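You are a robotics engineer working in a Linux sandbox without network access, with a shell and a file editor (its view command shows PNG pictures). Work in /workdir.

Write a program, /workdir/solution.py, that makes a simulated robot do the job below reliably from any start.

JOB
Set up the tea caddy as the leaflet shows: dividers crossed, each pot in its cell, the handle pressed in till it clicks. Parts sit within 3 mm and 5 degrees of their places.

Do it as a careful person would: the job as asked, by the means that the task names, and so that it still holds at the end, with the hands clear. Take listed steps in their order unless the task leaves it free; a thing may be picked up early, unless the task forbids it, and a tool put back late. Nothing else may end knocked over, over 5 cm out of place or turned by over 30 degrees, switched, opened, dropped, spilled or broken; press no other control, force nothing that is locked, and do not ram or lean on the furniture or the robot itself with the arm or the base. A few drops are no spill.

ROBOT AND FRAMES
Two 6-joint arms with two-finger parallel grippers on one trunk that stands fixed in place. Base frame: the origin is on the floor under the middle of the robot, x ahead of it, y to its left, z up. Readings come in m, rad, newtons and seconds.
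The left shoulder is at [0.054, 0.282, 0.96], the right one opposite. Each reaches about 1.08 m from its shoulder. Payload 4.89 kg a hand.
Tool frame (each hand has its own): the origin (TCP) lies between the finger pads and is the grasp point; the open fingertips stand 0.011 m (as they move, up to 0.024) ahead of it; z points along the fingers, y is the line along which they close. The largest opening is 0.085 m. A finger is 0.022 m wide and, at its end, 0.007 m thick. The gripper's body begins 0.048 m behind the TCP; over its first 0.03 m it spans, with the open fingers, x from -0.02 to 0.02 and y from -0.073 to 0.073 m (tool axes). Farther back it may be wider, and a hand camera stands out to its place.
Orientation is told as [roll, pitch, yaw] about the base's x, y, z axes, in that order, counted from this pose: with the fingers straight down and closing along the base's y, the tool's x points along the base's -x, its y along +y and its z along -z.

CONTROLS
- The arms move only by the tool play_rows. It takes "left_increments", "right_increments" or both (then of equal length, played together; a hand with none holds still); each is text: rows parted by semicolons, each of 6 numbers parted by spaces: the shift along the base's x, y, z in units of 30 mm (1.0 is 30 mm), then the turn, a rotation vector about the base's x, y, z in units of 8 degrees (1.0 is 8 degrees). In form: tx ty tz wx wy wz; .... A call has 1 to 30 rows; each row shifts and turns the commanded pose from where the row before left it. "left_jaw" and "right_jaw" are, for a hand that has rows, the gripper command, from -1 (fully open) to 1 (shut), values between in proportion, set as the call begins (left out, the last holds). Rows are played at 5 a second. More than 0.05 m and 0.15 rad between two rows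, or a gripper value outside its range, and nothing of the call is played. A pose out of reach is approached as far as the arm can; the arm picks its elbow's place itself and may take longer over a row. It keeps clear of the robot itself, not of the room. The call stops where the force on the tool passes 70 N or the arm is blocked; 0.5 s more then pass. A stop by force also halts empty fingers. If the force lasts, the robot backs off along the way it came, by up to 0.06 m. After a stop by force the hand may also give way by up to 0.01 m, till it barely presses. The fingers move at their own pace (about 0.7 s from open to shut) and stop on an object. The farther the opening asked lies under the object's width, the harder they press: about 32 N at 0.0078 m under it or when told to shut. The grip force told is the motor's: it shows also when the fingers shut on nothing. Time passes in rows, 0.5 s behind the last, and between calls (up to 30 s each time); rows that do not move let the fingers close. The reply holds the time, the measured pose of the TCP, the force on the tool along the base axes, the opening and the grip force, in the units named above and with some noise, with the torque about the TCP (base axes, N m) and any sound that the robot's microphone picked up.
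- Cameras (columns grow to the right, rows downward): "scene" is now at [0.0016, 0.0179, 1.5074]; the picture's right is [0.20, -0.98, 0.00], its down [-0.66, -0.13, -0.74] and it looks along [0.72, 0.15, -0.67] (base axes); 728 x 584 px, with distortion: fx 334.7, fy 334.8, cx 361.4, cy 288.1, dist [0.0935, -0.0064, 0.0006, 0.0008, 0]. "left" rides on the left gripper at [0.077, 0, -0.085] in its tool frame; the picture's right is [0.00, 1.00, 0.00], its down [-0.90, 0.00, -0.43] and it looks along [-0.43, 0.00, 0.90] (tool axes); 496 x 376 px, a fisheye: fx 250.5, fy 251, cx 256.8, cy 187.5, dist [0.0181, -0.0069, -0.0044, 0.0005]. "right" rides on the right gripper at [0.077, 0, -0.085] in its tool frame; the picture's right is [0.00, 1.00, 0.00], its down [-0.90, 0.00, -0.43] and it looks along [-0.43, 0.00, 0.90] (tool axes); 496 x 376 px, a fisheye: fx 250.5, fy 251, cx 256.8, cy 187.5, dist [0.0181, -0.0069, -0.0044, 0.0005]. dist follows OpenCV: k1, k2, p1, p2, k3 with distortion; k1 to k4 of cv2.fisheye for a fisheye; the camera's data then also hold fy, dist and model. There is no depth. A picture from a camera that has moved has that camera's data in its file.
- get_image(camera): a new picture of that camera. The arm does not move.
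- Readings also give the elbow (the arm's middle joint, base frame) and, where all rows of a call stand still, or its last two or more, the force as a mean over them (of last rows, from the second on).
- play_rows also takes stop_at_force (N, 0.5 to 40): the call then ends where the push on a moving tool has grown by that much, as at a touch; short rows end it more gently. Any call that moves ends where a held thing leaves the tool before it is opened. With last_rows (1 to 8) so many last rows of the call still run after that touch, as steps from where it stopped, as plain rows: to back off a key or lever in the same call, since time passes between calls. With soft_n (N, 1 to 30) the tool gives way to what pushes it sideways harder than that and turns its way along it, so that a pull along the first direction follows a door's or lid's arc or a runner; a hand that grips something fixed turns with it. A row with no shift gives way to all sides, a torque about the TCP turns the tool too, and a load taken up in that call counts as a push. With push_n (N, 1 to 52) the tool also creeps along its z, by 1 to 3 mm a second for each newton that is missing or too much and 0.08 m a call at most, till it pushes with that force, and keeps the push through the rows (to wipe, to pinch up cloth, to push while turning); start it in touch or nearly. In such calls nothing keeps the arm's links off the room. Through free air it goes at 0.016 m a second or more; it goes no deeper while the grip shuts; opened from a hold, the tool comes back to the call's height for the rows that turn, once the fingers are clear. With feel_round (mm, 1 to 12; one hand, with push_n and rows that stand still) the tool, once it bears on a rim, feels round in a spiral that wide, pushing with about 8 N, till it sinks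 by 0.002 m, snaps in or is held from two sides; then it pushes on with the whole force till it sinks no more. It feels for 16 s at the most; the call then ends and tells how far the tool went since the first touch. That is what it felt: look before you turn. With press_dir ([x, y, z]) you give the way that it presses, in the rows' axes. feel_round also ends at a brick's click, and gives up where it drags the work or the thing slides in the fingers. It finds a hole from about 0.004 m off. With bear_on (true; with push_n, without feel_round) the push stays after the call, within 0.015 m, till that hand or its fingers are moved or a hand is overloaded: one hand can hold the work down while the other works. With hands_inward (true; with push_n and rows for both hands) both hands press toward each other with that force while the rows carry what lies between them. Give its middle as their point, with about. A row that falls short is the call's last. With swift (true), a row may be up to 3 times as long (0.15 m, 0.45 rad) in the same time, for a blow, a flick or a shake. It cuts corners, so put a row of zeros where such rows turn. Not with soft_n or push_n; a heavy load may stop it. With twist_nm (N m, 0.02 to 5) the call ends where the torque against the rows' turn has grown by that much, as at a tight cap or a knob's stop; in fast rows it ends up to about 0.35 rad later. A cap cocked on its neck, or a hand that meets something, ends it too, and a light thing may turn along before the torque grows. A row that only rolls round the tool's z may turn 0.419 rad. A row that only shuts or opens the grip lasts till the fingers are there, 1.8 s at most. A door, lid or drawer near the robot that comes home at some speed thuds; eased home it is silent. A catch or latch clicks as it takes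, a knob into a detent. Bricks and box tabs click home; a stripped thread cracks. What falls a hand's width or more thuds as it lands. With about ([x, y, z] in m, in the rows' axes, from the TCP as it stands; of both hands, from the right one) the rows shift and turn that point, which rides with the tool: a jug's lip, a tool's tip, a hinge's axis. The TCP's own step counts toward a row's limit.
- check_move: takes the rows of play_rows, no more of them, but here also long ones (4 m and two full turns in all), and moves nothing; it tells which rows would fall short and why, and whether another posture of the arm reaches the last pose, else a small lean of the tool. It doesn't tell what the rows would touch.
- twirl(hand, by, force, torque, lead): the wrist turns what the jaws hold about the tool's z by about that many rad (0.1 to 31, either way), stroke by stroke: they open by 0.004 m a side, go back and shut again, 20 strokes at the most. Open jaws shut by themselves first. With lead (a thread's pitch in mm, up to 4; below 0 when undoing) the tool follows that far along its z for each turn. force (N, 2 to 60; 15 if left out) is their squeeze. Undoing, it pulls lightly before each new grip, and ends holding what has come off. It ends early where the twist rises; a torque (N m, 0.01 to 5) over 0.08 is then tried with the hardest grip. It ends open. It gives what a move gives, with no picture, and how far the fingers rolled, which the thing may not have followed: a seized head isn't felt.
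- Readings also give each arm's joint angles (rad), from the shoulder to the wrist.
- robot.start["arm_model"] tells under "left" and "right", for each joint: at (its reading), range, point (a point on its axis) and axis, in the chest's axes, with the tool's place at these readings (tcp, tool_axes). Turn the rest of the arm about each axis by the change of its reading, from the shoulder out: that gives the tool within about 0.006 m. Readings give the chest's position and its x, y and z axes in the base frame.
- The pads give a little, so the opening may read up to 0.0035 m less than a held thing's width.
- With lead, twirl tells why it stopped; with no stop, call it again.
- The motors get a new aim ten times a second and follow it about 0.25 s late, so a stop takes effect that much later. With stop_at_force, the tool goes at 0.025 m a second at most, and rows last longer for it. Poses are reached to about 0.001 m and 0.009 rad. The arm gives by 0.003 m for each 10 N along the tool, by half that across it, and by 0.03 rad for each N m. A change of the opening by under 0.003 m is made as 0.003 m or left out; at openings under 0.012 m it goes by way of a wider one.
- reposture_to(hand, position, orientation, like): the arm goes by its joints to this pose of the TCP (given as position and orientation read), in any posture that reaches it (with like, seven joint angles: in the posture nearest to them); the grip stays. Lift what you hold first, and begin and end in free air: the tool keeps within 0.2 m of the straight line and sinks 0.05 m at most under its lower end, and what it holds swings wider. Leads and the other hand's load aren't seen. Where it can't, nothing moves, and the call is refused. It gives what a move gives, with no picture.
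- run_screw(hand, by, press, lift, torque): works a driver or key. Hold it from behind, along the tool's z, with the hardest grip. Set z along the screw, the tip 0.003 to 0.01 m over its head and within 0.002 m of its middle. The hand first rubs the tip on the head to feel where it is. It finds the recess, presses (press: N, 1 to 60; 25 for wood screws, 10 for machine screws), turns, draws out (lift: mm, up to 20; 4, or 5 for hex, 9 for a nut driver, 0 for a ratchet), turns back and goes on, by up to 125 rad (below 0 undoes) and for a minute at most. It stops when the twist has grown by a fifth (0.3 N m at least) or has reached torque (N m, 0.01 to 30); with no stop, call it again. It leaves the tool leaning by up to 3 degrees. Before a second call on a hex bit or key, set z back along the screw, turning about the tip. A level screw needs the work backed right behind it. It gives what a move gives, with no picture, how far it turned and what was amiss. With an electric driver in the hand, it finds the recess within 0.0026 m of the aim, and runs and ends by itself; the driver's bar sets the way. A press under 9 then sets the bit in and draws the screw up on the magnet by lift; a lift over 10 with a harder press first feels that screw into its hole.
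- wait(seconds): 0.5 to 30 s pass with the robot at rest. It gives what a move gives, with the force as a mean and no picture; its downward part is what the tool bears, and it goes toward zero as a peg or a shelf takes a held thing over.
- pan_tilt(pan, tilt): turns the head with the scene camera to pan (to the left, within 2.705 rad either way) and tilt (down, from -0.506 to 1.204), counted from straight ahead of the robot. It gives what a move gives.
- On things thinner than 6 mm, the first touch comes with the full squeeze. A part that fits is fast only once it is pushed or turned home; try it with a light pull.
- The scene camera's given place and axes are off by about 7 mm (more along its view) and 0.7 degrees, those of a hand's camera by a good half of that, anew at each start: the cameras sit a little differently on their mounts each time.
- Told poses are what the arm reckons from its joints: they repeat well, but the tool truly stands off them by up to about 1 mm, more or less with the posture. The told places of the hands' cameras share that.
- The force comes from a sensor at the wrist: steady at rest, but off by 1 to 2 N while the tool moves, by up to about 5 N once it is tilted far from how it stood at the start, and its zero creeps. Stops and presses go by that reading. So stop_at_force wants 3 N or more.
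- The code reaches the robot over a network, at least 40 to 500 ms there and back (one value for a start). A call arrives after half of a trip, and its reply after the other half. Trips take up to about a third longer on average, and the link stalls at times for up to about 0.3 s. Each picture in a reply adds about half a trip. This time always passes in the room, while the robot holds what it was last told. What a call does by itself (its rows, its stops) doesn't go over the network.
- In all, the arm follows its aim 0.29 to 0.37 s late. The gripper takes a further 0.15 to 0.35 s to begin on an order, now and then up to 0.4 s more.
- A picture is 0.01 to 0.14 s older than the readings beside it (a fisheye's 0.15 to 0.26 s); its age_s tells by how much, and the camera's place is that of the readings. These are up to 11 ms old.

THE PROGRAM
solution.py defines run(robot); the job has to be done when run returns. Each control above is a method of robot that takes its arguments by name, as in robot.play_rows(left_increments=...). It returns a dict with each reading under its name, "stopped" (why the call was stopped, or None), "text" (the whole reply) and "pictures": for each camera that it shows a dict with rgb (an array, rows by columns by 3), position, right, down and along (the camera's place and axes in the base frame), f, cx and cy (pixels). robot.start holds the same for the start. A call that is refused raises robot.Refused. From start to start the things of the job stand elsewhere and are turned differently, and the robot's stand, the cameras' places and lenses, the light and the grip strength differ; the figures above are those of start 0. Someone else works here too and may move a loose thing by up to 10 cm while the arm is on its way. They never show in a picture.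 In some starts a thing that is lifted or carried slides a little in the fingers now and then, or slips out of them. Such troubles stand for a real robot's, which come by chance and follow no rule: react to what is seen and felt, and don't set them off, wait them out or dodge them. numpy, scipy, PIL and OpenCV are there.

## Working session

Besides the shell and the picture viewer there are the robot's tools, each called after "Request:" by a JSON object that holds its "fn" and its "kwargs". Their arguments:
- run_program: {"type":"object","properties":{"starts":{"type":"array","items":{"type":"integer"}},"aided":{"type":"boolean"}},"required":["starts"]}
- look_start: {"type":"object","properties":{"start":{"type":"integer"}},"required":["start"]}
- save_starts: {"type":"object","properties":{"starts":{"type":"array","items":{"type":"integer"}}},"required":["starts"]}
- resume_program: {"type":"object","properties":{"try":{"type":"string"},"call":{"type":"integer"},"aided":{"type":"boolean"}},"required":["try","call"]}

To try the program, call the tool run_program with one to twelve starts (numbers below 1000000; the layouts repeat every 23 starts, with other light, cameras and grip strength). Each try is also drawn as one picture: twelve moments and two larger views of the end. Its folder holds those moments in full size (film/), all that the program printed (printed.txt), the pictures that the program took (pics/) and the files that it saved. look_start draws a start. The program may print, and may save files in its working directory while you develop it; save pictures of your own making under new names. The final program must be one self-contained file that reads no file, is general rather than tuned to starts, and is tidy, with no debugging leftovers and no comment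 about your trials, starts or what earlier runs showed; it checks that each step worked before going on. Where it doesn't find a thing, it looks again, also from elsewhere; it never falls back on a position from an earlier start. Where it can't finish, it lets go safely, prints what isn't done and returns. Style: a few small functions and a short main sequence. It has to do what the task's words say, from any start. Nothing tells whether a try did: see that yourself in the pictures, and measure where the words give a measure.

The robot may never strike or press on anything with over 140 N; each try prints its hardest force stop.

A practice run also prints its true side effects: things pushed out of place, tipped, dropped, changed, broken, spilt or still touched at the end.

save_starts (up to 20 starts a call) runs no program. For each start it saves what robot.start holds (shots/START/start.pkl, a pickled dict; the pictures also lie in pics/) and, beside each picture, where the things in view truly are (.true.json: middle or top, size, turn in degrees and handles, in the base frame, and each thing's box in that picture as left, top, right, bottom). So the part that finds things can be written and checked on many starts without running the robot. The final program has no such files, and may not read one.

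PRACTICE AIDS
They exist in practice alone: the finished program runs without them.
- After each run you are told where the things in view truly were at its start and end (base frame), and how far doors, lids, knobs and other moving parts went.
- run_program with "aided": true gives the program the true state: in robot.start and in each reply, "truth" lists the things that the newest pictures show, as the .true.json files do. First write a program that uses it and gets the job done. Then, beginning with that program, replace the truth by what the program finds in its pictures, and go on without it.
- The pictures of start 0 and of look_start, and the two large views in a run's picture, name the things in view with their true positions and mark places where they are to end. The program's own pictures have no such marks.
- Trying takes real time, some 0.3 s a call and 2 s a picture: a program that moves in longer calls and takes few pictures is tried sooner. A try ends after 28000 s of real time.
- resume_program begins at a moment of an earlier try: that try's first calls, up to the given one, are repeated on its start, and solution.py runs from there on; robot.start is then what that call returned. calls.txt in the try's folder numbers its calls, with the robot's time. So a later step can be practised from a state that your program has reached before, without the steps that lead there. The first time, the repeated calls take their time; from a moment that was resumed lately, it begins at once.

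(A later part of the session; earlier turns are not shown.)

Request:
{"fn": "run_program", "kwargs": {"starts": [71,72,73,74,75,76,77,78,79,80,81,82]}}

```text
start 71: the program ran to its end; ended at 458 s after 178 calls; force stops 0; side effects: none; picture: runs/035_start71/film.png
truly, at the start (base frame, m): tea caddy middle [0.761, 0.149, 0.766], turned -90.0 degrees; short divider middle [0.755, 0.368, 0.769], turned 0.0 degrees; short divider middle [0.755, 0.333, 0.769], turned 0.0 degrees; long divider middle [0.755, 0.403, 0.769], turned 0.0 degrees; tea pot middle [0.884, -0.125, 0.777], turned 69.0 degrees; sugar pot middle [0.642, 0.226, 0.777], turned 26.0 degrees; cardamom pot middle [0.609, 0.107, 0.777], turned 119.0 degrees; ginger pot middle [0.612, -0.092, 0.777], turned 86.0 degrees; coffee pot middle [0.929, 0.122, 0.777], turned -159.0 degrees; milk powder pot middle [0.711, -0.014, 0.777], turned -79.0 degrees; caddy handle middle [0.755, 0.443, 0.804], turned 0.0 degrees; chai carton middle [0.655, -0.205, 0.751], turned -86.0 degrees; cocoa carton middle [0.733, -0.201, 0.75], turned -95.0 degrees; green mailer left inner wall middle [0.732, -0.299, 0.741], turned to -0.0 degrees (shut 90.0, open 0.0); toffee carton middle [0.811, -0.205, 0.75], turned -87.0 degrees; green mailer left front ear middle [0.653, -0.373, 0.741], turned to -0.0 degrees (shut 90.0, open 0.0)
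truly, at the end (base frame, m): tea caddy middle [0.761, 0.149, 0.766], turned -90.0 degrees; short divider middle [0.761, 0.119, 0.771], turned 0.0 degrees; short divider middle [0.761, 0.178, 0.771], turned 0.0 degrees; long divider middle [0.761, 0.149, 0.771], turned -90.0 degrees; tea pot middle [0.789, 0.208, 0.787], turned 73.0 degrees; sugar pot middle [0.791, 0.148, 0.787], turned -13.0 degrees; cardamom pot middle [0.79, 0.089, 0.787], turned 117.0 degrees; ginger pot middle [0.733, 0.206, 0.787], turned 77.0 degrees; coffee pot middle [0.731, 0.149, 0.787], turned 171.0 degrees; milk powder pot middle [0.731, 0.09, 0.787], turned -67.0 degrees; caddy handle middle [0.761, 0.149, 0.814], turned -90.0 degrees; green mailer left front ear middle [0.653, -0.373, 0.741], turned to -0.0 degrees (shut 90.0, open 0.0); chai carton middle [0.655, -0.205, 0.751], turned -86.0 degrees; green mailer front wall middle [0.652, -0.48, 0.741], turned to 0.0 degrees (shut 90.0, open 0.0); green mailer left inner wall middle [0.732, -0.299, 0.741], turned to -0.0 degrees (shut 90.0, open 0.0); green mailer left wall top middle [0.732, -0.33, 0.741], turned to -0.0 degrees (shut 90.0, open 0.0)
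truly, parts that move: green mailer left inner wall turns from 90 (shut) to 0 (open) degrees: -0 at the start, -0 to -0 on the way, -0 at the end; green mailer left front ear turns from 90 (shut) to 0 (open) degrees: -0 at the start, -0 to -0 on the way, -0 at the end; green mailer front wall turns from 90 (shut) to 0 (open) degrees: 0 at the start, 0 to 0 on the way, 0 at the end; green mailer left wall top turns from 90 (shut) to 0 (open) degrees: -0 at the start, -0 to -0 on the way, -0 at the end

start 72: the program ran to its end; ended at 387 s after 177 calls; force stops 0; side effects: none; picture: runs/035_start72/film.png
truly, at the start (base frame, m): tea caddy middle [0.821, 0.096, 0.766], turned -87.0 degrees; short divider middle [0.791, 0.3, 0.769], turned -1.0 degrees; short divider middle [0.79, 0.265, 0.769], turned -1.0 degrees; long divider middle [0.791, 0.335, 0.769], turned -1.0 degrees; tea pot middle [0.701, 0.058, 0.777], turned -10.0 degrees; sugar pot middle [0.692, -0.028, 0.777], turned -78.0 degrees; cardamom pot middle [0.868, -0.105, 0.777], turned -112.0 degrees; ginger pot middle [0.779, -0.095, 0.777], turned 91.0 degrees; coffee pot middle [0.969, 0.043, 0.777], turned 173.0 degrees; milk powder pot middle [0.953, -0.114, 0.777], turned -76.0 degrees; caddy handle middle [0.792, 0.375, 0.804], turned -1.0 degrees; chai carton middle [0.705, -0.255, 0.751], turned -86.0 degrees; divider rack middle [0.791, 0.324, 0.75], turned -91.0 degrees; cocoa carton middle [0.783, -0.251, 0.75], turned -95.0 degrees; green mailer left inner wall middle [0.782, -0.349, 0.741], turned to -0.0 degrees (shut 90.0, open 0.0); green mailer left front ear middle [0.703, -0.423, 0.741], turned to -0.0 degrees (shut 90.0, open 0.0)
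truly, at the end (base frame, m): tea caddy middle [0.821, 0.096, 0.766], turned -87.0 degrees; short divider middle [0.823, 0.066, 0.771], turned 3.0 degrees; short divider middle [0.819, 0.125, 0.771], turned 3.0 degrees; long divider middle [0.821, 0.096, 0.771], turned -87.0 degrees; tea pot middle [0.847, 0.156, 0.787], turned -37.0 degrees; sugar pot middle [0.851, 0.098, 0.787], turned -90.0 degrees; cardamom pot middle [0.854, 0.039, 0.787], turned -90.0 degrees; ginger pot middle [0.788, 0.153, 0.787], turned 94.0 degrees; coffee pot middle [0.791, 0.094, 0.787], turned 159.0 degrees; milk powder pot middle [0.793, 0.035, 0.787], turned -59.0 degrees; caddy handle middle [0.821, 0.096, 0.814], turned -86.0 degrees; green mailer left front ear middle [0.703, -0.423, 0.741], turned to -0.0 degrees (shut 90.0, open 0.0); chai carton middle [0.705, -0.255, 0.751], turned -86.0 degrees; green mailer front wall middle [0.702, -0.53, 0.741], turned to 0.0 degrees (shut 90.0, open 0.0)
truly, parts that move: green mailer left inner wall turns from 90 (shut) to 0 (open) degrees: -0 at the start, -0 to -0 on the way, -0 at the end; green mailer left front ear turns from 90 (shut) to 0 (open) degrees: -0 at the start, -0 to -0 on the way, -0 at the end; green mailer front wall turns from 90 (shut) to 0 (open) degrees: 0 at the start, 0 to 0 on the way, 0 at the end

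start 73: the program ran to its end; ended at 579 s after 225 calls; force stops 0; side effects: none; picture: runs/035_start73/film.png
truly, at the start (base frame, m): tea caddy middle [0.844, 0.147, 0.766], turned 24.0 degrees; short divider middle [0.795, 0.359, 0.769], turned -14.0 degrees; short divider middle [0.787, 0.325, 0.769], turned -14.0 degrees; long divider middle [0.803, 0.393, 0.769], turned -14.0 degrees; tea pot middle [0.77, -0.062, 0.777], turned 126.0 degrees; sugar pot middle [0.862, -0.05, 0.777], turned 143.0 degrees; cardamom pot middle [0.67, -0.005, 0.777], turned -139.0 degrees; ginger pot middle [0.607, -0.109, 0.777], turned -136.0 degrees; coffee pot middle [0.949, -0.037, 0.777], turned 106.0 degrees; milk powder pot middle [0.631, 0.232, 0.777], turned -28.0 degrees; caddy handle middle [0.813, 0.432, 0.804], turned -14.0 degrees; divider rack middle [0.801, 0.383, 0.75], turned -104.0 degrees; chai carton middle [0.655, -0.205, 0.751], turned -86.0 degrees; cocoa carton middle [0.733, -0.201, 0.75], turned -95.0 degrees; green mailer left inner wall middle [0.732, -0.299, 0.741], turned to -0.0 degrees (shut 90.0, open 0.0); green mailer left front ear middle [0.653, -0.373, 0.741], turned to -0.0 degrees (shut 90.0, open 0.0)
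truly, at the end (base frame, m): tea caddy middle [0.844, 0.147, 0.766], turned 24.0 degrees; short divider middle [0.872, 0.159, 0.771], turned -66.0 degrees; short divider middle [0.818, 0.135, 0.771], turned -66.0 degrees; long divider middle [0.845, 0.147, 0.771], turned 24.0 degrees; tea pot middle [0.778, 0.15, 0.787], turned 117.0 degrees; sugar pot middle [0.833, 0.174, 0.787], turned 166.0 degrees; cardamom pot middle [0.888, 0.198, 0.787], turned -127.0 degrees; ginger pot middle [0.802, 0.097, 0.787], turned -125.0 degrees; coffee pot middle [0.855, 0.121, 0.787], turned 101.0 degrees; milk powder pot middle [0.912, 0.144, 0.787], turned -45.0 degrees; caddy handle middle [0.844, 0.147, 0.814], turned 24.0 degrees; green mailer left front ear middle [0.653, -0.373, 0.741], turned to -0.0 degrees (shut 90.0, open 0.0); green mailer front wall middle [0.652, -0.48, 0.741], turned to 0.0 degrees (shut 90.0, open 0.0); chai carton middle [0.655, -0.205, 0.751], turned -86.0 degrees
truly, parts that move: green mailer left inner wall turns from 90 (shut) to 0 (open) degrees: -0 at the start, -0 to -0 on the way, -0 at the end; green mailer left front ear turns from 90 (shut) to 0 (open) degrees: -0 at the start, -0 to -0 on the way, -0 at the end; green mailer front wall turns from 90 (shut) to 0 (open) degrees: 0 at the start, 0 to 0 on the way, 0 at the end; green mailer left wall top turns from 90 (shut) to 0 (open) degrees: -0 at the start, -0 to -0 on the way, -0 at the end
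Trying again: the tea pot slipped out.

start 74: the program ran to its end; ended at 395 s after 185 calls; force stops 0; side effects: none; picture: runs/035_start74/film.png
truly, at the start (base frame, m): tea caddy middle [0.743, 0.092, 0.766], turned -3.0 degrees; short divider middle [0.807, 0.291, 0.769], turned 10.0 degrees; short divider middle [0.813, 0.257, 0.769], turned 10.0 degrees; long divider middle [0.801, 0.326, 0.769], turned 10.0 degrees; tea pot middle [0.704, -0.057, 0.777], turned -78.0 degrees; sugar pot middle [0.895, -0.036, 0.777], turned -21.0 degrees; cardamom pot middle [0.662, -0.137, 0.777], turned 148.0 degrees; ginger pot middle [0.915, 0.147, 0.777], turned 155.0 degrees; coffee pot middle [0.794, -0.043, 0.777], turned 70.0 degrees; milk powder pot middle [0.763, -0.173, 0.777], turned 82.0 degrees; caddy handle middle [0.794, 0.365, 0.804], turned 10.0 degrees; chai carton middle [0.655, -0.255, 0.751], turned -86.0 degrees; cocoa carton middle [0.733, -0.251, 0.75], turned -95.0 degrees; toffee carton middle [0.811, -0.255, 0.75], turned -87.0 degrees; green mailer left inner wall middle [0.732, -0.349, 0.741], turned to -0.0 degrees (shut 90.0, open 0.0); green mailer left wall top middle [0.732, -0.38, 0.741], turned to -0.0 degrees (shut 90.0, open 0.0)
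truly, at the end (base frame, m): tea caddy middle [0.743, 0.092, 0.766], turned -3.0 degrees; short divider middle [0.773, 0.09, 0.771], turned -93.0 degrees; short divider middle [0.714, 0.093, 0.771], turned -93.0 degrees; long divider middle [0.743, 0.092, 0.771], turned -3.0 degrees; tea pot middle [0.686, 0.124, 0.787], turned -74.0 degrees; sugar pot middle [0.744, 0.121, 0.787], turned -9.0 degrees; cardamom pot middle [0.804, 0.119, 0.787], turned 168.0 degrees; ginger pot middle [0.682, 0.065, 0.787], turned 121.0 degrees; coffee pot middle [0.742, 0.063, 0.787], turned 36.0 degrees; milk powder pot middle [0.801, 0.06, 0.787], turned 70.0 degrees; caddy handle middle [0.743, 0.092, 0.814], turned -3.0 degrees; green mailer left front ear middle [0.653, -0.423, 0.741], turned to -0.0 degrees (shut 90.0, open 0.0); chai carton middle [0.655, -0.255, 0.751], turned -86.0 degrees; green mailer front wall middle [0.652, -0.53, 0.741], turned to 0.0 degrees (shut 90.0, open 0.0); green mailer left wall top middle [0.732, -0.38, 0.741], turned to -0.0 degrees (shut 90.0, open 0.0); green mailer left outer wall middle [0.732, -0.413, 0.741], turned to -0.0 degrees (shut 90.0, open 0.0)
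truly, parts that move: green mailer left inner wall turns from 90 (shut) to 0 (open) degrees: -0 at the start, -0 to -0 on the way, -0 at the end; green mailer left wall top turns from 90 (shut) to 0 (open) degrees: -0 at the start, -0 to -0 on the way, -0 at the end; green mailer left front ear turns from 90 (shut) to 0 (open) degrees: -0 at the start, -0 to -0 on the way, -0 at the end; green mailer front wall turns from 90 (shut) to 0 (open) degrees: 0 at the start, 0 to 0 on the way, 0 at the end; green mailer left outer wall turns from 90 (shut) to 0 (open) degrees: -0 at the start, -0 to -0 on the way, -0 at the end

start 75: the program ran to its end; ended at 399 s after 184 calls; force stops 0; side effects: none; picture: runs/035_start75/film.png
truly, at the start (base frame, m): tea caddy middle [0.765, 0.096, 0.766], turned 10.0 degrees; short divider middle [0.827, 0.305, 0.769], turned -6.0 degrees; short divider middle [0.824, 0.27, 0.769], turned -6.0 degrees; long divider middle [0.831, 0.34, 0.769], turned -6.0 degrees; tea pot middle [0.752, -0.166, 0.777], turned 4.0 degrees; sugar pot middle [0.902, -0.071, 0.777], turned 129.0 degrees; cardamom pot middle [0.789, -0.033, 0.777], turned 3.0 degrees; ginger pot middle [0.697, -0.079, 0.777], turned -110.0 degrees; coffee pot middle [0.885, -0.159, 0.777], turned 11.0 degrees; milk powder pot middle [0.618, -0.143, 0.777], turned 165.0 degrees; caddy handle middle [0.835, 0.379, 0.804], turned -6.0 degrees; chai carton middle [0.655, -0.255, 0.751], turned -86.0 degrees; divider rack middle [0.83, 0.329, 0.75], turned -96.0 degrees; cocoa carton middle [0.733, -0.251, 0.75], turned -95.0 degrees; green mailer left front ear middle [0.653, -0.423, 0.741], turned to -0.0 degrees (shut 90.0, open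 0.0); green mailer left inner wall middle [0.732, -0.349, 0.741], turned to -0.0 degrees (shut 90.0, open 0.0)
truly, at the end (base frame, m): tea caddy middle [0.765, 0.096, 0.766], turned 10.0 degrees; short divider middle [0.795, 0.1, 0.771], turned -80.0 degrees; short divider middle [0.736, 0.091, 0.771], turned -80.0 degrees; long divider middle [0.765, 0.095, 0.771], turned 10.0 degrees; tea pot middle [0.702, 0.116, 0.787], turned 16.0 degrees; sugar pot middle [0.761, 0.124, 0.787], turned 145.0 degrees; cardamom pot middle [0.819, 0.134, 0.787], turned 16.0 degrees; ginger pot middle [0.712, 0.056, 0.787], turned -120.0 degrees; coffee pot middle [0.771, 0.067, 0.787], turned 1.0 degrees; milk powder pot middle [0.828, 0.077, 0.787], turned 169.0 degrees; caddy handle middle [0.765, 0.096, 0.814], turned 10.0 degrees; green mailer left front ear middle [0.653, -0.423, 0.741], turned to -0.0 degrees (shut 90.0, open 0.0); chai carton middle [0.655, -0.255, 0.751], turned -86.0 degrees; green mailer front wall middle [0.652, -0.53, 0.741], turned to 0.0 degrees (shut 90.0, open 0.0)
truly, parts that move: green mailer left front ear turns from 90 (shut) to 0 (open) degrees: -0 at the start, -0 to -0 on the way, -0 at the end; green mailer left inner wall turns from 90 (shut) to 0 (open) degrees: -0 at the start, -0 to -0 on the way, -0 at the end; green mailer front wall turns from 90 (shut) to 0 (open) degrees: 0 at the start, 0 to 0 on the way, 0 at the end; green mailer left wall top turns from 90 (shut) to 0 (open) degrees: -0 at the start, -0 to -0 on the way, -0 at the end

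start 76: the program ran to its end; ended at 432 s after 181 calls; force stops 0; side effects: none; picture: runs/035_start76/film.png
truly, at the start (base frame, m): tea caddy middle [0.83, 0.137, 0.766], turned -173.0 degrees; short divider middle [0.788, 0.316, 0.769], turned -4.0 degrees; short divider middle [0.785, 0.282, 0.769], turned -4.0 degrees; long divider middle [0.79, 0.351, 0.769], turned -4.0 degrees; tea pot middle [0.935, -0.152, 0.777], turned 14.0 degrees; sugar pot middle [0.672, -0.154, 0.777], turned 11.0 degrees; cardamom pot middle [0.702, -0.007, 0.777], turned 164.0 degrees; ginger pot middle [0.616, -0.07, 0.777], turned -80.0 degrees; coffee pot middle [0.814, -0.141, 0.777], turned 83.0 degrees; milk powder pot middle [0.627, 0.131, 0.777], turned -97.0 degrees; caddy handle middle [0.793, 0.391, 0.804], turned -4.0 degrees; chai carton middle [0.655, -0.255, 0.751], turned -86.0 degrees; divider rack middle [0.79, 0.34, 0.75], turned -94.0 degrees; cocoa carton middle [0.733, -0.251, 0.75], turned -95.0 degrees; green mailer left inner wall middle [0.732, -0.349, 0.741], turned to -0.0 degrees (shut 90.0, open 0.0); toffee carton middle [0.811, -0.255, 0.75], turned -87.0 degrees
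truly, at the end (base frame, m): tea caddy middle [0.83, 0.137, 0.766], turned -173.0 degrees; short divider middle [0.802, 0.133, 0.771], turned -83.0 degrees; short divider middle [0.859, 0.141, 0.771], turned -83.0 degrees; long divider middle [0.83, 0.137, 0.771], turned 7.0 degrees; tea pot middle [0.891, 0.115, 0.787], turned 53.0 degrees; sugar pot middle [0.833, 0.107, 0.787], turned 27.0 degrees; cardamom pot middle [0.776, 0.1, 0.787], turned -178.0 degrees; ginger pot middle [0.885, 0.174, 0.787], turned -83.0 degrees; coffee pot middle [0.826, 0.166, 0.787], turned 82.0 degrees; milk powder pot middle [0.769, 0.159, 0.787], turned -122.0 degrees; caddy handle middle [0.83, 0.137, 0.814], turned 7.0 degrees; chai carton middle [0.655, -0.255, 0.751], turned -86.0 degrees; green mailer left front ear middle [0.653, -0.423, 0.741], turned to -0.0 degrees (shut 90.0, open 0.0); green mailer front wall middle [0.652, -0.53, 0.741], turned to 0.0 degrees (shut 90.0, open 0.0); green mailer left inner wall middle [0.732, -0.349, 0.741], turned to -0.0 degrees (shut 90.0, open 0.0); green mailer left wall top middle [0.732, -0.38, 0.741], turned to -0.0 degrees (shut 90.0, open 0.0)
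truly, parts that move: green mailer left inner wall turns from 90 (shut) to 0 (open) degrees: -0 at the start, -0 to -0 on the way, -0 at the end; green mailer left front ear turns from 90 (shut) to 0 (open) degrees: -0 at the start, -0 to -0 on the way, -0 at the end; green mailer front wall turns from 90 (shut) to 0 (open) degrees: 0 at the start, 0 to 0 on the way, 0 at the end; green mailer left wall top turns from 90 (shut) to 0 (open) degrees: -0 at the start, -0 to -0 on the way, -0 at the end

start 77: the program ran to its end; ended at 470 s after 175 calls; force stops 0; side effects: none; picture: runs/035_start77/film.png
truly, at the start (base frame, m): tea caddy middle [0.82, 0.146, 0.766], turned 119.0 degrees; short divider middle [0.731, 0.356, 0.769], turned -6.0 degrees; short divider middle [0.727, 0.322, 0.769], turned -6.0 degrees; long divider middle [0.734, 0.391, 0.769], turned -6.0 degrees; tea pot middle [0.818, -0.1, 0.777], turned 163.0 degrees; sugar pot middle [0.623, 0.012, 0.777], turned 77.0 degrees; cardamom pot middle [0.645, -0.118, 0.777], turned -147.0 degrees; ginger pot middle [0.716, -0.032, 0.777], turned 61.0 degrees; coffee pot middle [0.927, -0.088, 0.777], turned 32.0 degrees; milk powder pot middle [0.635, 0.217, 0.777], turned 126.0 degrees; caddy handle middle [0.738, 0.431, 0.804], turned -6.0 degrees; divider rack middle [0.733, 0.38, 0.75], turned -96.0 degrees; chai carton middle [0.655, -0.205, 0.751], turned -86.0 degrees; cocoa carton middle [0.733, -0.201, 0.75], turned -95.0 degrees; green mailer left front ear middle [0.653, -0.373, 0.741], turned to -0.0 degrees (shut 90.0, open 0.0); green mailer left inner wall middle [0.732, -0.299, 0.741], turned to -0.0 degrees (shut 90.0, open 0.0)
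truly, at the end (base frame, m): tea caddy middle [0.82, 0.146, 0.766], turned 119.0 degrees; short divider middle [0.806, 0.172, 0.771], turned 29.0 degrees; short divider middle [0.834, 0.12, 0.771], turned 29.0 degrees; long divider middle [0.82, 0.147, 0.771], turned -61.0 degrees; tea pot middle [0.822, 0.08, 0.787], turned 179.0 degrees; sugar pot middle [0.794, 0.132, 0.787], turned 90.0 degrees; cardamom pot middle [0.766, 0.184, 0.787], turned -114.0 degrees; ginger pot middle [0.874, 0.109, 0.787], turned 63.0 degrees; coffee pot middle [0.846, 0.16, 0.787], turned 112.0 degrees; milk powder pot middle [0.817, 0.212, 0.787], turned 127.0 degrees; caddy handle middle [0.82, 0.146, 0.814], turned -61.0 degrees; divider rack middle [0.733, 0.38, 0.75], turned -96.0 degrees; green mailer left front ear middle [0.653, -0.373, 0.741], turned to -0.0 degrees (shut 90.0, open 0.0); green mailer front wall middle [0.652, -0.48, 0.741], turned to 0.0 degrees (shut 90.0, open 0.0); chai carton middle [0.655, -0.205, 0.751], turned -86.0 degrees
truly, parts that move: green mailer left front ear turns from 90 (shut) to 0 (open) degrees: -0 at the start, -0 to -0 on the way, -0 at the end; green mailer left inner wall turns from 90 (shut) to 0 (open) degrees: -0 at the start, -0 to -0 on the way, -0 at the end; green mailer front wall turns from 90 (shut) to 0 (open) degrees: 0 at the start, 0 to 0 on the way, 0 at the end; green mailer left wall top turns from 90 (shut) to 0 (open) degrees: -0 at the start, -0 to -0 on the way, -0 at the end

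start 78: the program ran to its end; ended at 616 s after 261 calls; force stops 0; side effects: none; picture: runs/035_start78/film.png
truly, at the start (base frame, m): tea caddy middle [0.859, 0.16, 0.766], turned -90.0 degrees; short divider middle [0.914, 0.332, 0.769], turned -2.0 degrees; short divider middle [0.912, 0.297, 0.769], turned -2.0 degrees; long divider middle [0.915, 0.367, 0.769], turned -2.0 degrees; tea pot middle [1.003, 0.038, 0.777], turned -129.0 degrees; sugar pot middle [1.052, -0.097, 0.777], turned 117.0 degrees; cardamom pot middle [0.679, -0.123, 0.777], turned -177.0 degrees; ginger pot middle [0.696, 0.098, 0.777], turned -154.0 degrees; coffee pot middle [0.852, -0.033, 0.777], turned 157.0 degrees; milk powder pot middle [0.767, -0.045, 0.777], turned -163.0 degrees; caddy handle middle [0.916, 0.407, 0.804], turned -2.0 degrees; divider rack middle [0.914, 0.356, 0.75], turned -92.0 degrees; chai carton middle [0.705, -0.205, 0.751], turned -86.0 degrees; cocoa carton middle [0.783, -0.201, 0.75], turned -95.0 degrees
truly, at the end (base frame, m): tea caddy middle [0.858, 0.161, 0.766], turned -90.0 degrees; short divider middle [0.859, 0.131, 0.771], turned 0.0 degrees; short divider middle [0.858, 0.19, 0.771], turned 0.0 degrees; long divider middle [0.859, 0.161, 0.771], turned -90.0 degrees; tea pot middle [0.887, 0.22, 0.787], turned -57.0 degrees; sugar pot middle [0.888, 0.161, 0.787], turned 162.0 degrees; cardamom pot middle [0.889, 0.102, 0.787], turned -161.0 degrees; ginger pot middle [0.829, 0.219, 0.787], turned -175.0 degrees; coffee pot middle [0.83, 0.161, 0.787], turned 135.0 degrees; milk powder pot middle [0.829, 0.102, 0.787], turned 160.0 degrees; caddy handle middle [0.858, 0.161, 0.814], turned -90.0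 degrees
truly, parts that move: green mailer left inner wall turns from 90 (shut) to 0 (open) degrees: -0 at the start, -0 to -0 on the way, -0 at the end; green mailer left wall top turns from 90 (shut) to 0 (open) degrees: -0 at the start, -0 to -0 on the way, -0 at the end; green mailer left lid wing turns from 90 (shut) to 0 (open) degrees: 0 at the start, 0 to 0 on the way, 0 at the end
Trying again: the second short divider slipped out.
Trying again: the milk powder pot slipped out.

start 79: the program ran to its end; ended at 400 s after 181 calls; force stops 0; side effects: none; picture: runs/035_start79/film.png
truly, at the start (base frame, m): tea caddy middle [0.714, 0.093, 0.766], turned -1.0 degrees; short divider middle [0.788, 0.228, 0.769], turned -2.0 degrees; short divider middle [0.787, 0.193, 0.769], turned -2.0 degrees; long divider middle [0.79, 0.263, 0.769], turned -2.0 degrees; tea pot middle [0.815, -0.176, 0.777], turned -75.0 degrees; sugar pot middle [0.902, -0.005, 0.777], turned -43.0 degrees; cardamom pot middle [0.912, -0.135, 0.777], turned -123.0 degrees; ginger pot middle [0.597, -0.045, 0.777], turned 93.0 degrees; coffee pot middle [0.758, -0.092, 0.777], turned -180.0 degrees; milk powder pot middle [0.889, 0.118, 0.777], turned 87.0 degrees; caddy handle middle [0.791, 0.303, 0.804], turned -2.0 degrees; divider rack middle [0.789, 0.252, 0.75], turned -92.0 degrees; chai carton middle [0.655, -0.255, 0.751], turned -86.0 degrees; cocoa carton middle [0.733, -0.251, 0.75], turned -95.0 degrees; green mailer left inner wall middle [0.732, -0.349, 0.741], turned to -0.0 degrees (shut 90.0, open 0.0)
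truly, at the end (base frame, m): tea caddy middle [0.714, 0.093, 0.766], turned -1.0 degrees; short divider middle [0.744, 0.092, 0.771], turned -91.0 degrees; short divider middle [0.685, 0.094, 0.771], turned -91.0 degrees; long divider middle [0.715, 0.093, 0.771], turned -1.0 degrees; tea pot middle [0.656, 0.123, 0.787], turned -50.0 degrees; sugar pot middle [0.715, 0.122, 0.787], turned -11.0 degrees; cardamom pot middle [0.774, 0.121, 0.787], turned -76.0 degrees; ginger pot middle [0.655, 0.064, 0.787], turned 72.0 degrees; coffee pot middle [0.714, 0.063, 0.787], turned 162.0 degrees; milk powder pot middle [0.773, 0.062, 0.787], turned 68.0 degrees; caddy handle middle [0.714, 0.093, 0.814], turned -1.0 degrees; chai carton middle [0.655, -0.255, 0.751], turned -86.0 degrees; green mailer left front ear middle [0.653, -0.423, 0.741], turned to -0.0 degrees (shut 90.0, open 0.0)
truly, parts that move: green mailer left inner wall turns from 90 (shut) to 0 (open) degrees: -0 at the start, -0 to -0 on the way, -0 at the end; green mailer left front ear turns from 90 (shut) to 0 (open) degrees: -0 at the start, -0 to -0 on the way, -0 at the end

start 80: the program ran to its end; ended at 589 s after 240 calls; force stops 0; side effects: none; picture: runs/035_start80/film.png
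truly, at the start (base frame, m): tea caddy middle [0.774, 0.169, 0.766], turned -176.0 degrees; short divider middle [0.859, 0.347, 0.769], turned 20.0 degrees; short divider middle [0.871, 0.314, 0.769], turned 20.0 degrees; long divider middle [0.846, 0.38, 0.769], turned 20.0 degrees; tea pot middle [0.93, 0.044, 0.777], turned -79.0 degrees; sugar pot middle [0.618, -0.051, 0.777], turned -127.0 degrees; cardamom pot middle [0.735, -0.117, 0.777], turned 83.0 degrees; ginger pot middle [0.722, 0.007, 0.777], turned 21.0 degrees; coffee pot middle [0.815, 0.009, 0.777], turned 9.0 degrees; milk powder pot middle [0.617, 0.055, 0.777], turned 74.0 degrees; caddy handle middle [0.833, 0.417, 0.804], turned 20.0 degrees; chai carton middle [0.655, -0.205, 0.751], turned -86.0 degrees; divider rack middle [0.85, 0.369, 0.75], turned -70.0 degrees; cocoa carton middle [0.733, -0.201, 0.75], turned -95.0 degrees; green mailer left inner wall middle [0.732, -0.299, 0.741], turned to -0.0 degrees (shut 90.0, open 0.0); toffee carton middle [0.811, -0.205, 0.75], turned -87.0 degrees
truly, at the end (base frame, m): tea caddy middle [0.774, 0.169, 0.766], turned -176.0 degrees; short divider middle [0.745, 0.167, 0.771], turned -86.0 degrees; short divider middle [0.804, 0.171, 0.771], turned -86.0 degrees; long divider middle [0.775, 0.169, 0.771], turned 4.0 degrees; tea pot middle [0.836, 0.144, 0.787], turned -81.0 degrees; sugar pot middle [0.777, 0.139, 0.787], turned -106.0 degrees; cardamom pot middle [0.718, 0.135, 0.787], turned 97.0 degrees; ginger pot middle [0.832, 0.202, 0.787], turned 8.0 degrees; coffee pot middle [0.773, 0.198, 0.787], turned -20.0 degrees; milk powder pot middle [0.714, 0.194, 0.787], turned 58.0 degrees; caddy handle middle [0.774, 0.169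, 0.814], turned 4.0 degrees; green mailer left front ear middle [0.653, -0.373, 0.741], turned to -0.0 degrees (shut 90.0, open 0.0); chai carton middle [0.655, -0.205, 0.751], turned -86.0 degrees; green mailer front wall middle [0.652, -0.48, 0.741], turned to 0.0 degrees (shut 90.0, open 0.0)
truly, parts that move: green mailer left inner wall turns from 90 (shut) to 0 (open) degrees: -0 at the start, -0 to -0 on the way, -0 at the end; green mailer left front ear turns from 90 (shut) to 0 (open) degrees: -0 at the start, -0 to -0 on the way, -0 at the end; green mailer front wall turns from 90 (shut) to 0 (open) degrees: 0 at the start, 0 to 0 on the way, 0 at the end; green mailer left wall top turns from 90 (shut) to 0 (open) degrees: -0 at the start, -0 to -0 on the way, -0 at the end
Trying again: the second short divider slipped out.

start 81: the program ran to its end; ended at 505 s after 210 calls; force stops 0; side effects: none; picture: runs/035_start81/film.png
truly, at the start (base frame, m): tea caddy middle [0.829, 0.086, 0.766], turned -96.0 degrees; short divider middle [0.858, 0.302, 0.769], turned -21.0 degrees; short divider middle [0.845, 0.269, 0.769], turned -21.0 degrees; long divider middle [0.87, 0.334, 0.769], turned -21.0 degrees; tea pot middle [0.829, -0.145, 0.777], turned -90.0 degrees; sugar pot middle [0.933, -0.094, 0.777], turned 53.0 degrees; cardamom pot middle [0.742, -0.168, 0.777], turned 176.0 degrees; ginger pot middle [0.679, 0.069, 0.777], turned 129.0 degrees; coffee pot middle [0.658, -0.131, 0.777], turned 106.0 degrees; milk powder pot middle [0.969, 0.042, 0.777], turned -177.0 degrees; caddy handle middle [0.885, 0.372, 0.804], turned -21.0 degrees; divider rack middle [0.866, 0.324, 0.75], turned -111.0 degrees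; chai carton middle [0.705, -0.255, 0.751], turned -86.0 degrees; cocoa carton middle [0.783, -0.251, 0.75], turned -95.0 degrees; green mailer left inner wall middle [0.782, -0.349, 0.741], turned to -0.0 degrees (shut 90.0, open 0.0); toffee carton middle [0.861, -0.255, 0.75], turned -87.0 degrees
truly, at the end (base frame, m): tea caddy middle [0.829, 0.086, 0.766], turned -96.0 degrees; short divider middle [0.826, 0.056, 0.771], turned -6.0 degrees; short divider middle [0.832, 0.115, 0.771], turned -6.0 degrees; long divider middle [0.828, 0.086, 0.771], turned -96.0 degrees; tea pot middle [0.865, 0.141, 0.787], turned -85.0 degrees; sugar pot middle [0.857, 0.083, 0.787], turned 48.0 degrees; cardamom pot middle [0.852, 0.024, 0.787], turned -166.0 degrees; ginger pot middle [0.806, 0.147, 0.787], turned 100.0 degrees; coffee pot middle [0.8, 0.089, 0.787], turned 80.0 degrees; milk powder pot middle [0.792, 0.031, 0.787], turned -178.0 degrees; caddy handle middle [0.829, 0.086, 0.814], turned -96.0 degrees; green mailer left front ear middle [0.703, -0.423, 0.741], turned to -0.0 degrees (shut 90.0, open 0.0)
truly, parts that move: green mailer left inner wall turns from 90 (shut) to 0 (open) degrees: -0 at the start, -0 to -0 on the way, -0 at the end; green mailer left front ear turns from 90 (shut) to 0 (open) degrees: -0 at the start, -0 to -0 on the way, -0 at the end; green mailer left wall top turns from 90 (shut) to 0 (open) degrees: -0 at the start, -0 to -0 on the way, -0 at the end
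Trying again: the first short divider slipped out.

start 82: the program ran to its end; ended at 395 s after 176 calls; force stops 0; side effects: none; picture: runs/035_start82/film.png
truly, at the start (base frame, m): tea caddy middle [0.523, 0.58, 0.766], turned -45.0 degrees; short divider middle [0.413, 0.72, 0.769], turned 41.0 degrees; short divider middle [0.436, 0.693, 0.769], turned 41.0 degrees; long divider middle [0.39, 0.746, 0.769], turned 41.0 degrees; tea pot middle [0.381, 0.525, 0.777], turned 79.0 degrees; sugar pot middle [0.765, 0.522, 0.777], turned 146.0 degrees; cardamom pot middle [0.713, 0.422, 0.777], turned 82.0 degrees; ginger pot middle [0.626, 0.36, 0.777], turned -37.0 degrees; coffee pot middle [0.473, 0.406, 0.777], turned -133.0 degrees; milk powder pot middle [0.627, 0.462, 0.777], turned -36.0 degrees; caddy handle middle [0.364, 0.776, 0.804], turned 41.0 degrees; divider rack middle [0.397, 0.738, 0.75], turned -49.0 degrees; chai carton middle [0.679, 0.247, 0.751], turned -41.0 degrees; green mailer left front ear middle [0.796, 0.128, 0.741], turned to -0.0 degrees (shut 90.0, open 0.0); green mailer front wall middle [0.871, 0.051, 0.741], turned to 0.0 degrees (shut 90.0, open 0.0); green mailer left inner wall middle [0.8, 0.236, 0.741], turned to -0.0 degrees (shut 90.0, open 0.0)
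truly, at the end (base frame, m): tea caddy middle [0.523, 0.58, 0.766], turned -45.0 degrees; short divider middle [0.544, 0.559, 0.771], turned 45.0 degrees; short divider middle [0.502, 0.601, 0.771], turned 45.0 degrees; long divider middle [0.524, 0.581, 0.771], turned -45.0 degrees; tea pot middle [0.502, 0.643, 0.787], turned 34.0 degrees; sugar pot middle [0.546, 0.602, 0.787], turned 126.0 degrees; cardamom pot middle [0.586, 0.559, 0.787], turned 96.0 degrees; ginger pot middle [0.462, 0.601, 0.787], turned -48.0 degrees; coffee pot middle [0.503, 0.559, 0.787], turned -144.0 degrees; milk powder pot middle [0.545, 0.518, 0.787], turned -23.0 degrees; caddy handle middle [0.523, 0.58, 0.814], turned -45.0 degrees; divider rack middle [0.397, 0.738, 0.75], turned -49.0 degrees
truly, parts that move: green mailer left front ear turns from 90 (shut) to 0 (open) degrees: -0 at the start, -0 to -0 on the way, -0 at the end; green mailer front wall turns from 90 (shut) to 0 (open) degrees: 0 at the start, 0 to 0 on the way, 0 at the end; green mailer left inner wall turns from 90 (shut) to 0 (open) degrees: -0 at the start, -0 to -0 on the way, -0 at the end
```

```bash
cd /workdir && cat dev/ends.py; python dev/ends.py <<'E'
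71 761 149 -90  761 119 761 178 761 149  789 208 791 148 790 89 733 206 731 149 731 90 761 149
72 821 96 -87  823 66 819 125 821 96  847 156 851 98 854 39 788 153 791 94 793 35 821 96
73 844 147 24  872 159 818 135 845 147  778 150 833 174 888 198 802 97 855 121 912 144 844 147
74 743 92 -3  773 90 714 93 743 92  686 124 744 121 804 119 682 65 742 63 801 60 743 92
75 765 96 10  795 100 736 91 765 95  702 116 761 124 819 134 712 56 771 67 828 77 765 96
76 830 137 -173  802 133 859 141 830 137  891 115 833 107 776 100 885 174 826 166 769 159 830 137
77 820 146 119  806 172 834 120 820 147  822 80 794 132 766 184 874 109 846 160 817 212 820 146
78 858 161 -90  859 131 858 190 859 161  887 220 888 161 889 102 829 219 830 161 829 102 858 161
79 714 93 -1  744 92 685 94 715 93  656 123 715 122 774 121 655 64 714 63 773 62 714 93
80 774 169 -176  745 167 804 171 775 169  836 144 777 139 718 135 832 202 773 198 714 194 774 169
81 829 86 -96  826 56 832 115 828 86  865 141 857 83 852 24 806 147 800 89 792 31 829 86
82 523 580 -45  544 559 502 601 524 581  502 643 546 602 586 559 462 601 503 559 545 518 523 580
E
for s in 71 72 73 74 75 76 77 78 79 80 81 82; do echo "== $s: $(cat runs/035_start$s/printed.txt | tr '\n' '|')"; done; ls runs/035_start78
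```

```text
# usage: lines "start cx cy yaw | S S L tea sugar cardamom ginger coffee milk handle" (x y in mm each)
import sys, numpy as np
H = dict(L=(0,0), tea=(-59,29.5), sugar=(0,29.5), card=(59,29.5), ginger=(-59,-29.5), coffee=(0,-29.5), milk=(59,-29.5), handle=(0,0))
for line in sys.stdin:
    v = [float(t) for t in line.replace('|',' ').split()]
    if not v: continue
    s, c, yaw, p = int(v[0]), np.array(v[1:3]), np.radians(v[3]), np.array(v[4:]).reshape(-1, 2)
    R = np.array([[np.cos(yaw), -np.sin(yaw)], [np.sin(yaw), np.cos(yaw)]])
    q = (p - c) @ R
    homes = np.array([(29.5*np.sign(q[0,0]),0), (-29.5*np.sign(q[0,0]),0), *H.values()])
    d = np.linalg.norm(q - homes, axis=1)
    print(s, 'max %.1f' % d.max(), np.round(d, 1), 'mean shift', np.round((q - homes)[3:9].mean(0), 1))
71 max 2.5 [0.5 0.5 0.  1.5 1.1 1.1 2.5 0.5 0.5 0. ] mean shift [ 0.7 -0.2]
72 max 1.7 [0.7 0.6 0.  0.6 0.7 0.6 0.6 0.7 1.7 0. ] mean shift [ 0.1 -0.3]
73 max 2.1 [1.1 0.9 1.  0.1 1.  2.1 1.  1.4 2.1 0. ] mean shift [0.7 0. ]
74 max 0.8 [0.7 0.7 0.  0.7 0.7 0.8 0.8 0.7 0.8 0. ] mean shift [0.2 0. ]
75 max 1.6 [1.5 0.1 1.  1.2 1.5 1.6 0.7 0.9 0.3 0. ] mean shift [ 0.4 -0.4]
76 max 1.3 [1.3 0.5 0.  1.2 0.9 1.1 0.5 0.5 1.2 0. ] mean shift [0.  0.2]
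77 max 1.0 [0.4 0.4 1.  0.8 0.4 0.8 0.5 0.4 0.2 0. ] mean shift [0.2 0.1]
78 max 1.5 [1.1 0.5 1.  0.5 0.5 1.5 1.1 1.5 0.5 0. ] mean shift [0.2 0.7]
79 max 1.0 [0.7 0.7 1.  0.7 0.7 0.7 0.7 0.7 0.7 0. ] mean shift [ 0.5 -0.5]
80 max 1.3 [0.4 0.6 1.  1.1 1.1 0.9 1.3 1.1 1.  0. ] mean shift [-1.   0.4]
81 max 1.6 [0.7 0.3 1.  0.8 1.3 0.3 0.8 0.3 1.6 0. ] mean shift [ 0.2 -0.3]
82 max 2.4 [0.2 0.2 1.4 0.4 2.4 0.4 1.6 0.9 1.3 0. ] mean shift [0.5 0.9]
== 71: 
== 72: 
== 73: Trying again: the tea pot slipped out.|
== 74: 
== 75: 
== 76: 
== 77: 
== 78: Trying again: the second short divider slipped out.|Trying again: the milk powder pot slipped out.|
== 79: 
== 80: Trying again: the second short divider slipped out.|
== 81: Trying again: the first short divider slipped out.|
== 82: 
calls.txt
film
film.png
pics
printed.txt
solution.py
```

View /workdir/runs/035_start78/film.png

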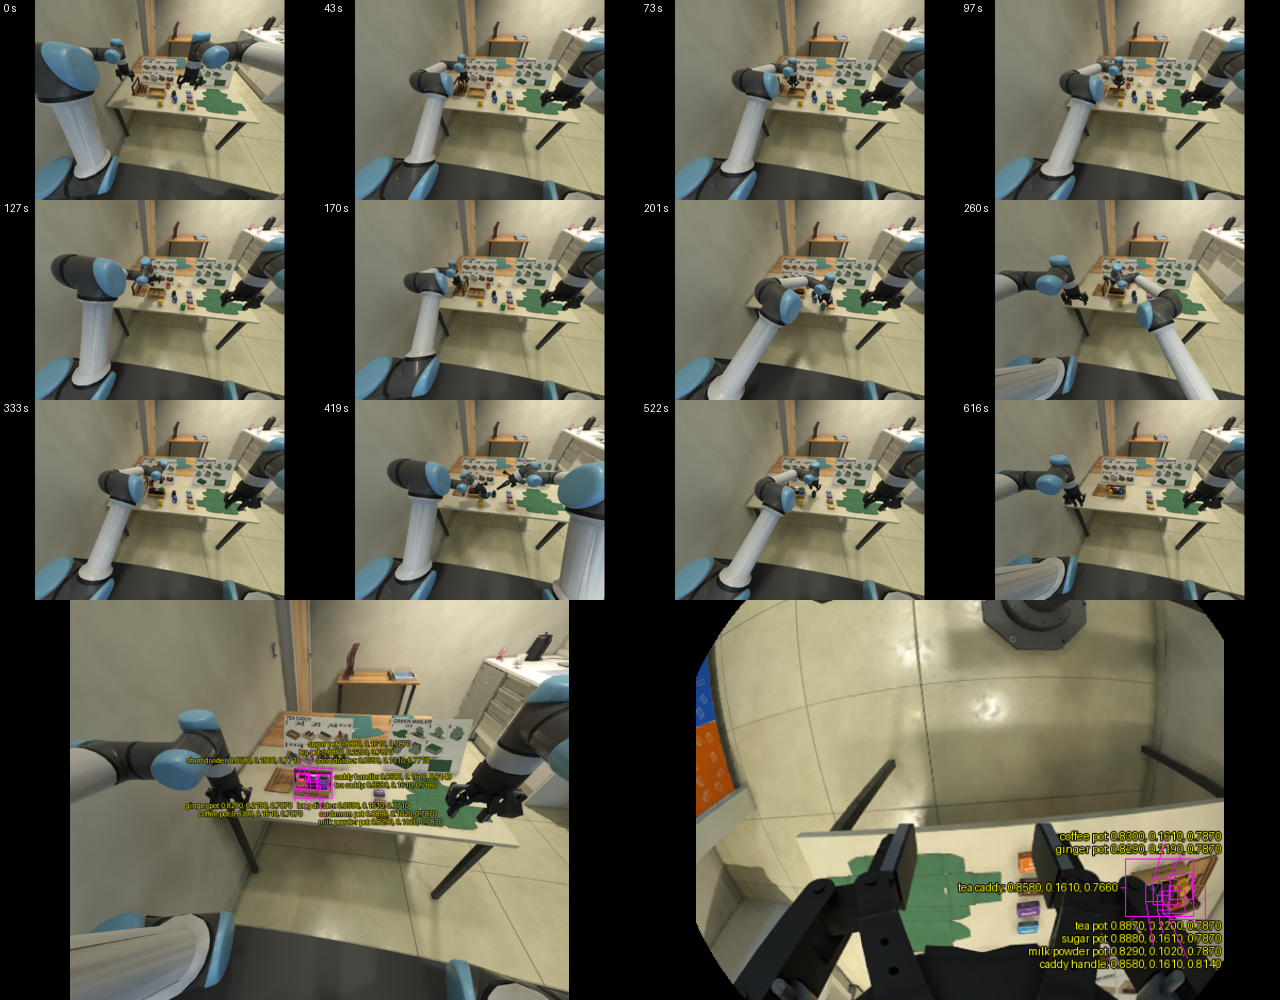

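```bash
cd /workdir && python - <<'E'
import glob
from PIL import Image, ImageDraw
sheet = Image.new("RGB", (4*400, 3*303))
for i, s in enumerate(range(71, 83)):
    f = sorted(glob.glob(f"runs/035_start{s}/pics/*left*.png"))[-1]
    im = Image.open(f).convert("RGB").resize((400, 303))
    ImageDraw.Draw(im).text((4, 4), str(s), fill=(255, 0, 0))
    sheet.paste(im, (i % 4 * 400, i // 4 * 303))
sheet.save("view/ends_035.png")
E
for s in 71 73 78 80; do grep -i -E "click|heard|thud" runs/035_start$s/calls.txt | cut -c1-200 | tail -4; echo; done; tail -5 runs/035_start71/calls.txt | cut -c1-250
```

```text
174 448.3 s play_rows
175 450.9 s play_rows
176 451.3 s get_image
177 456.3 s play_rows
178 457.9 s play_rows
```

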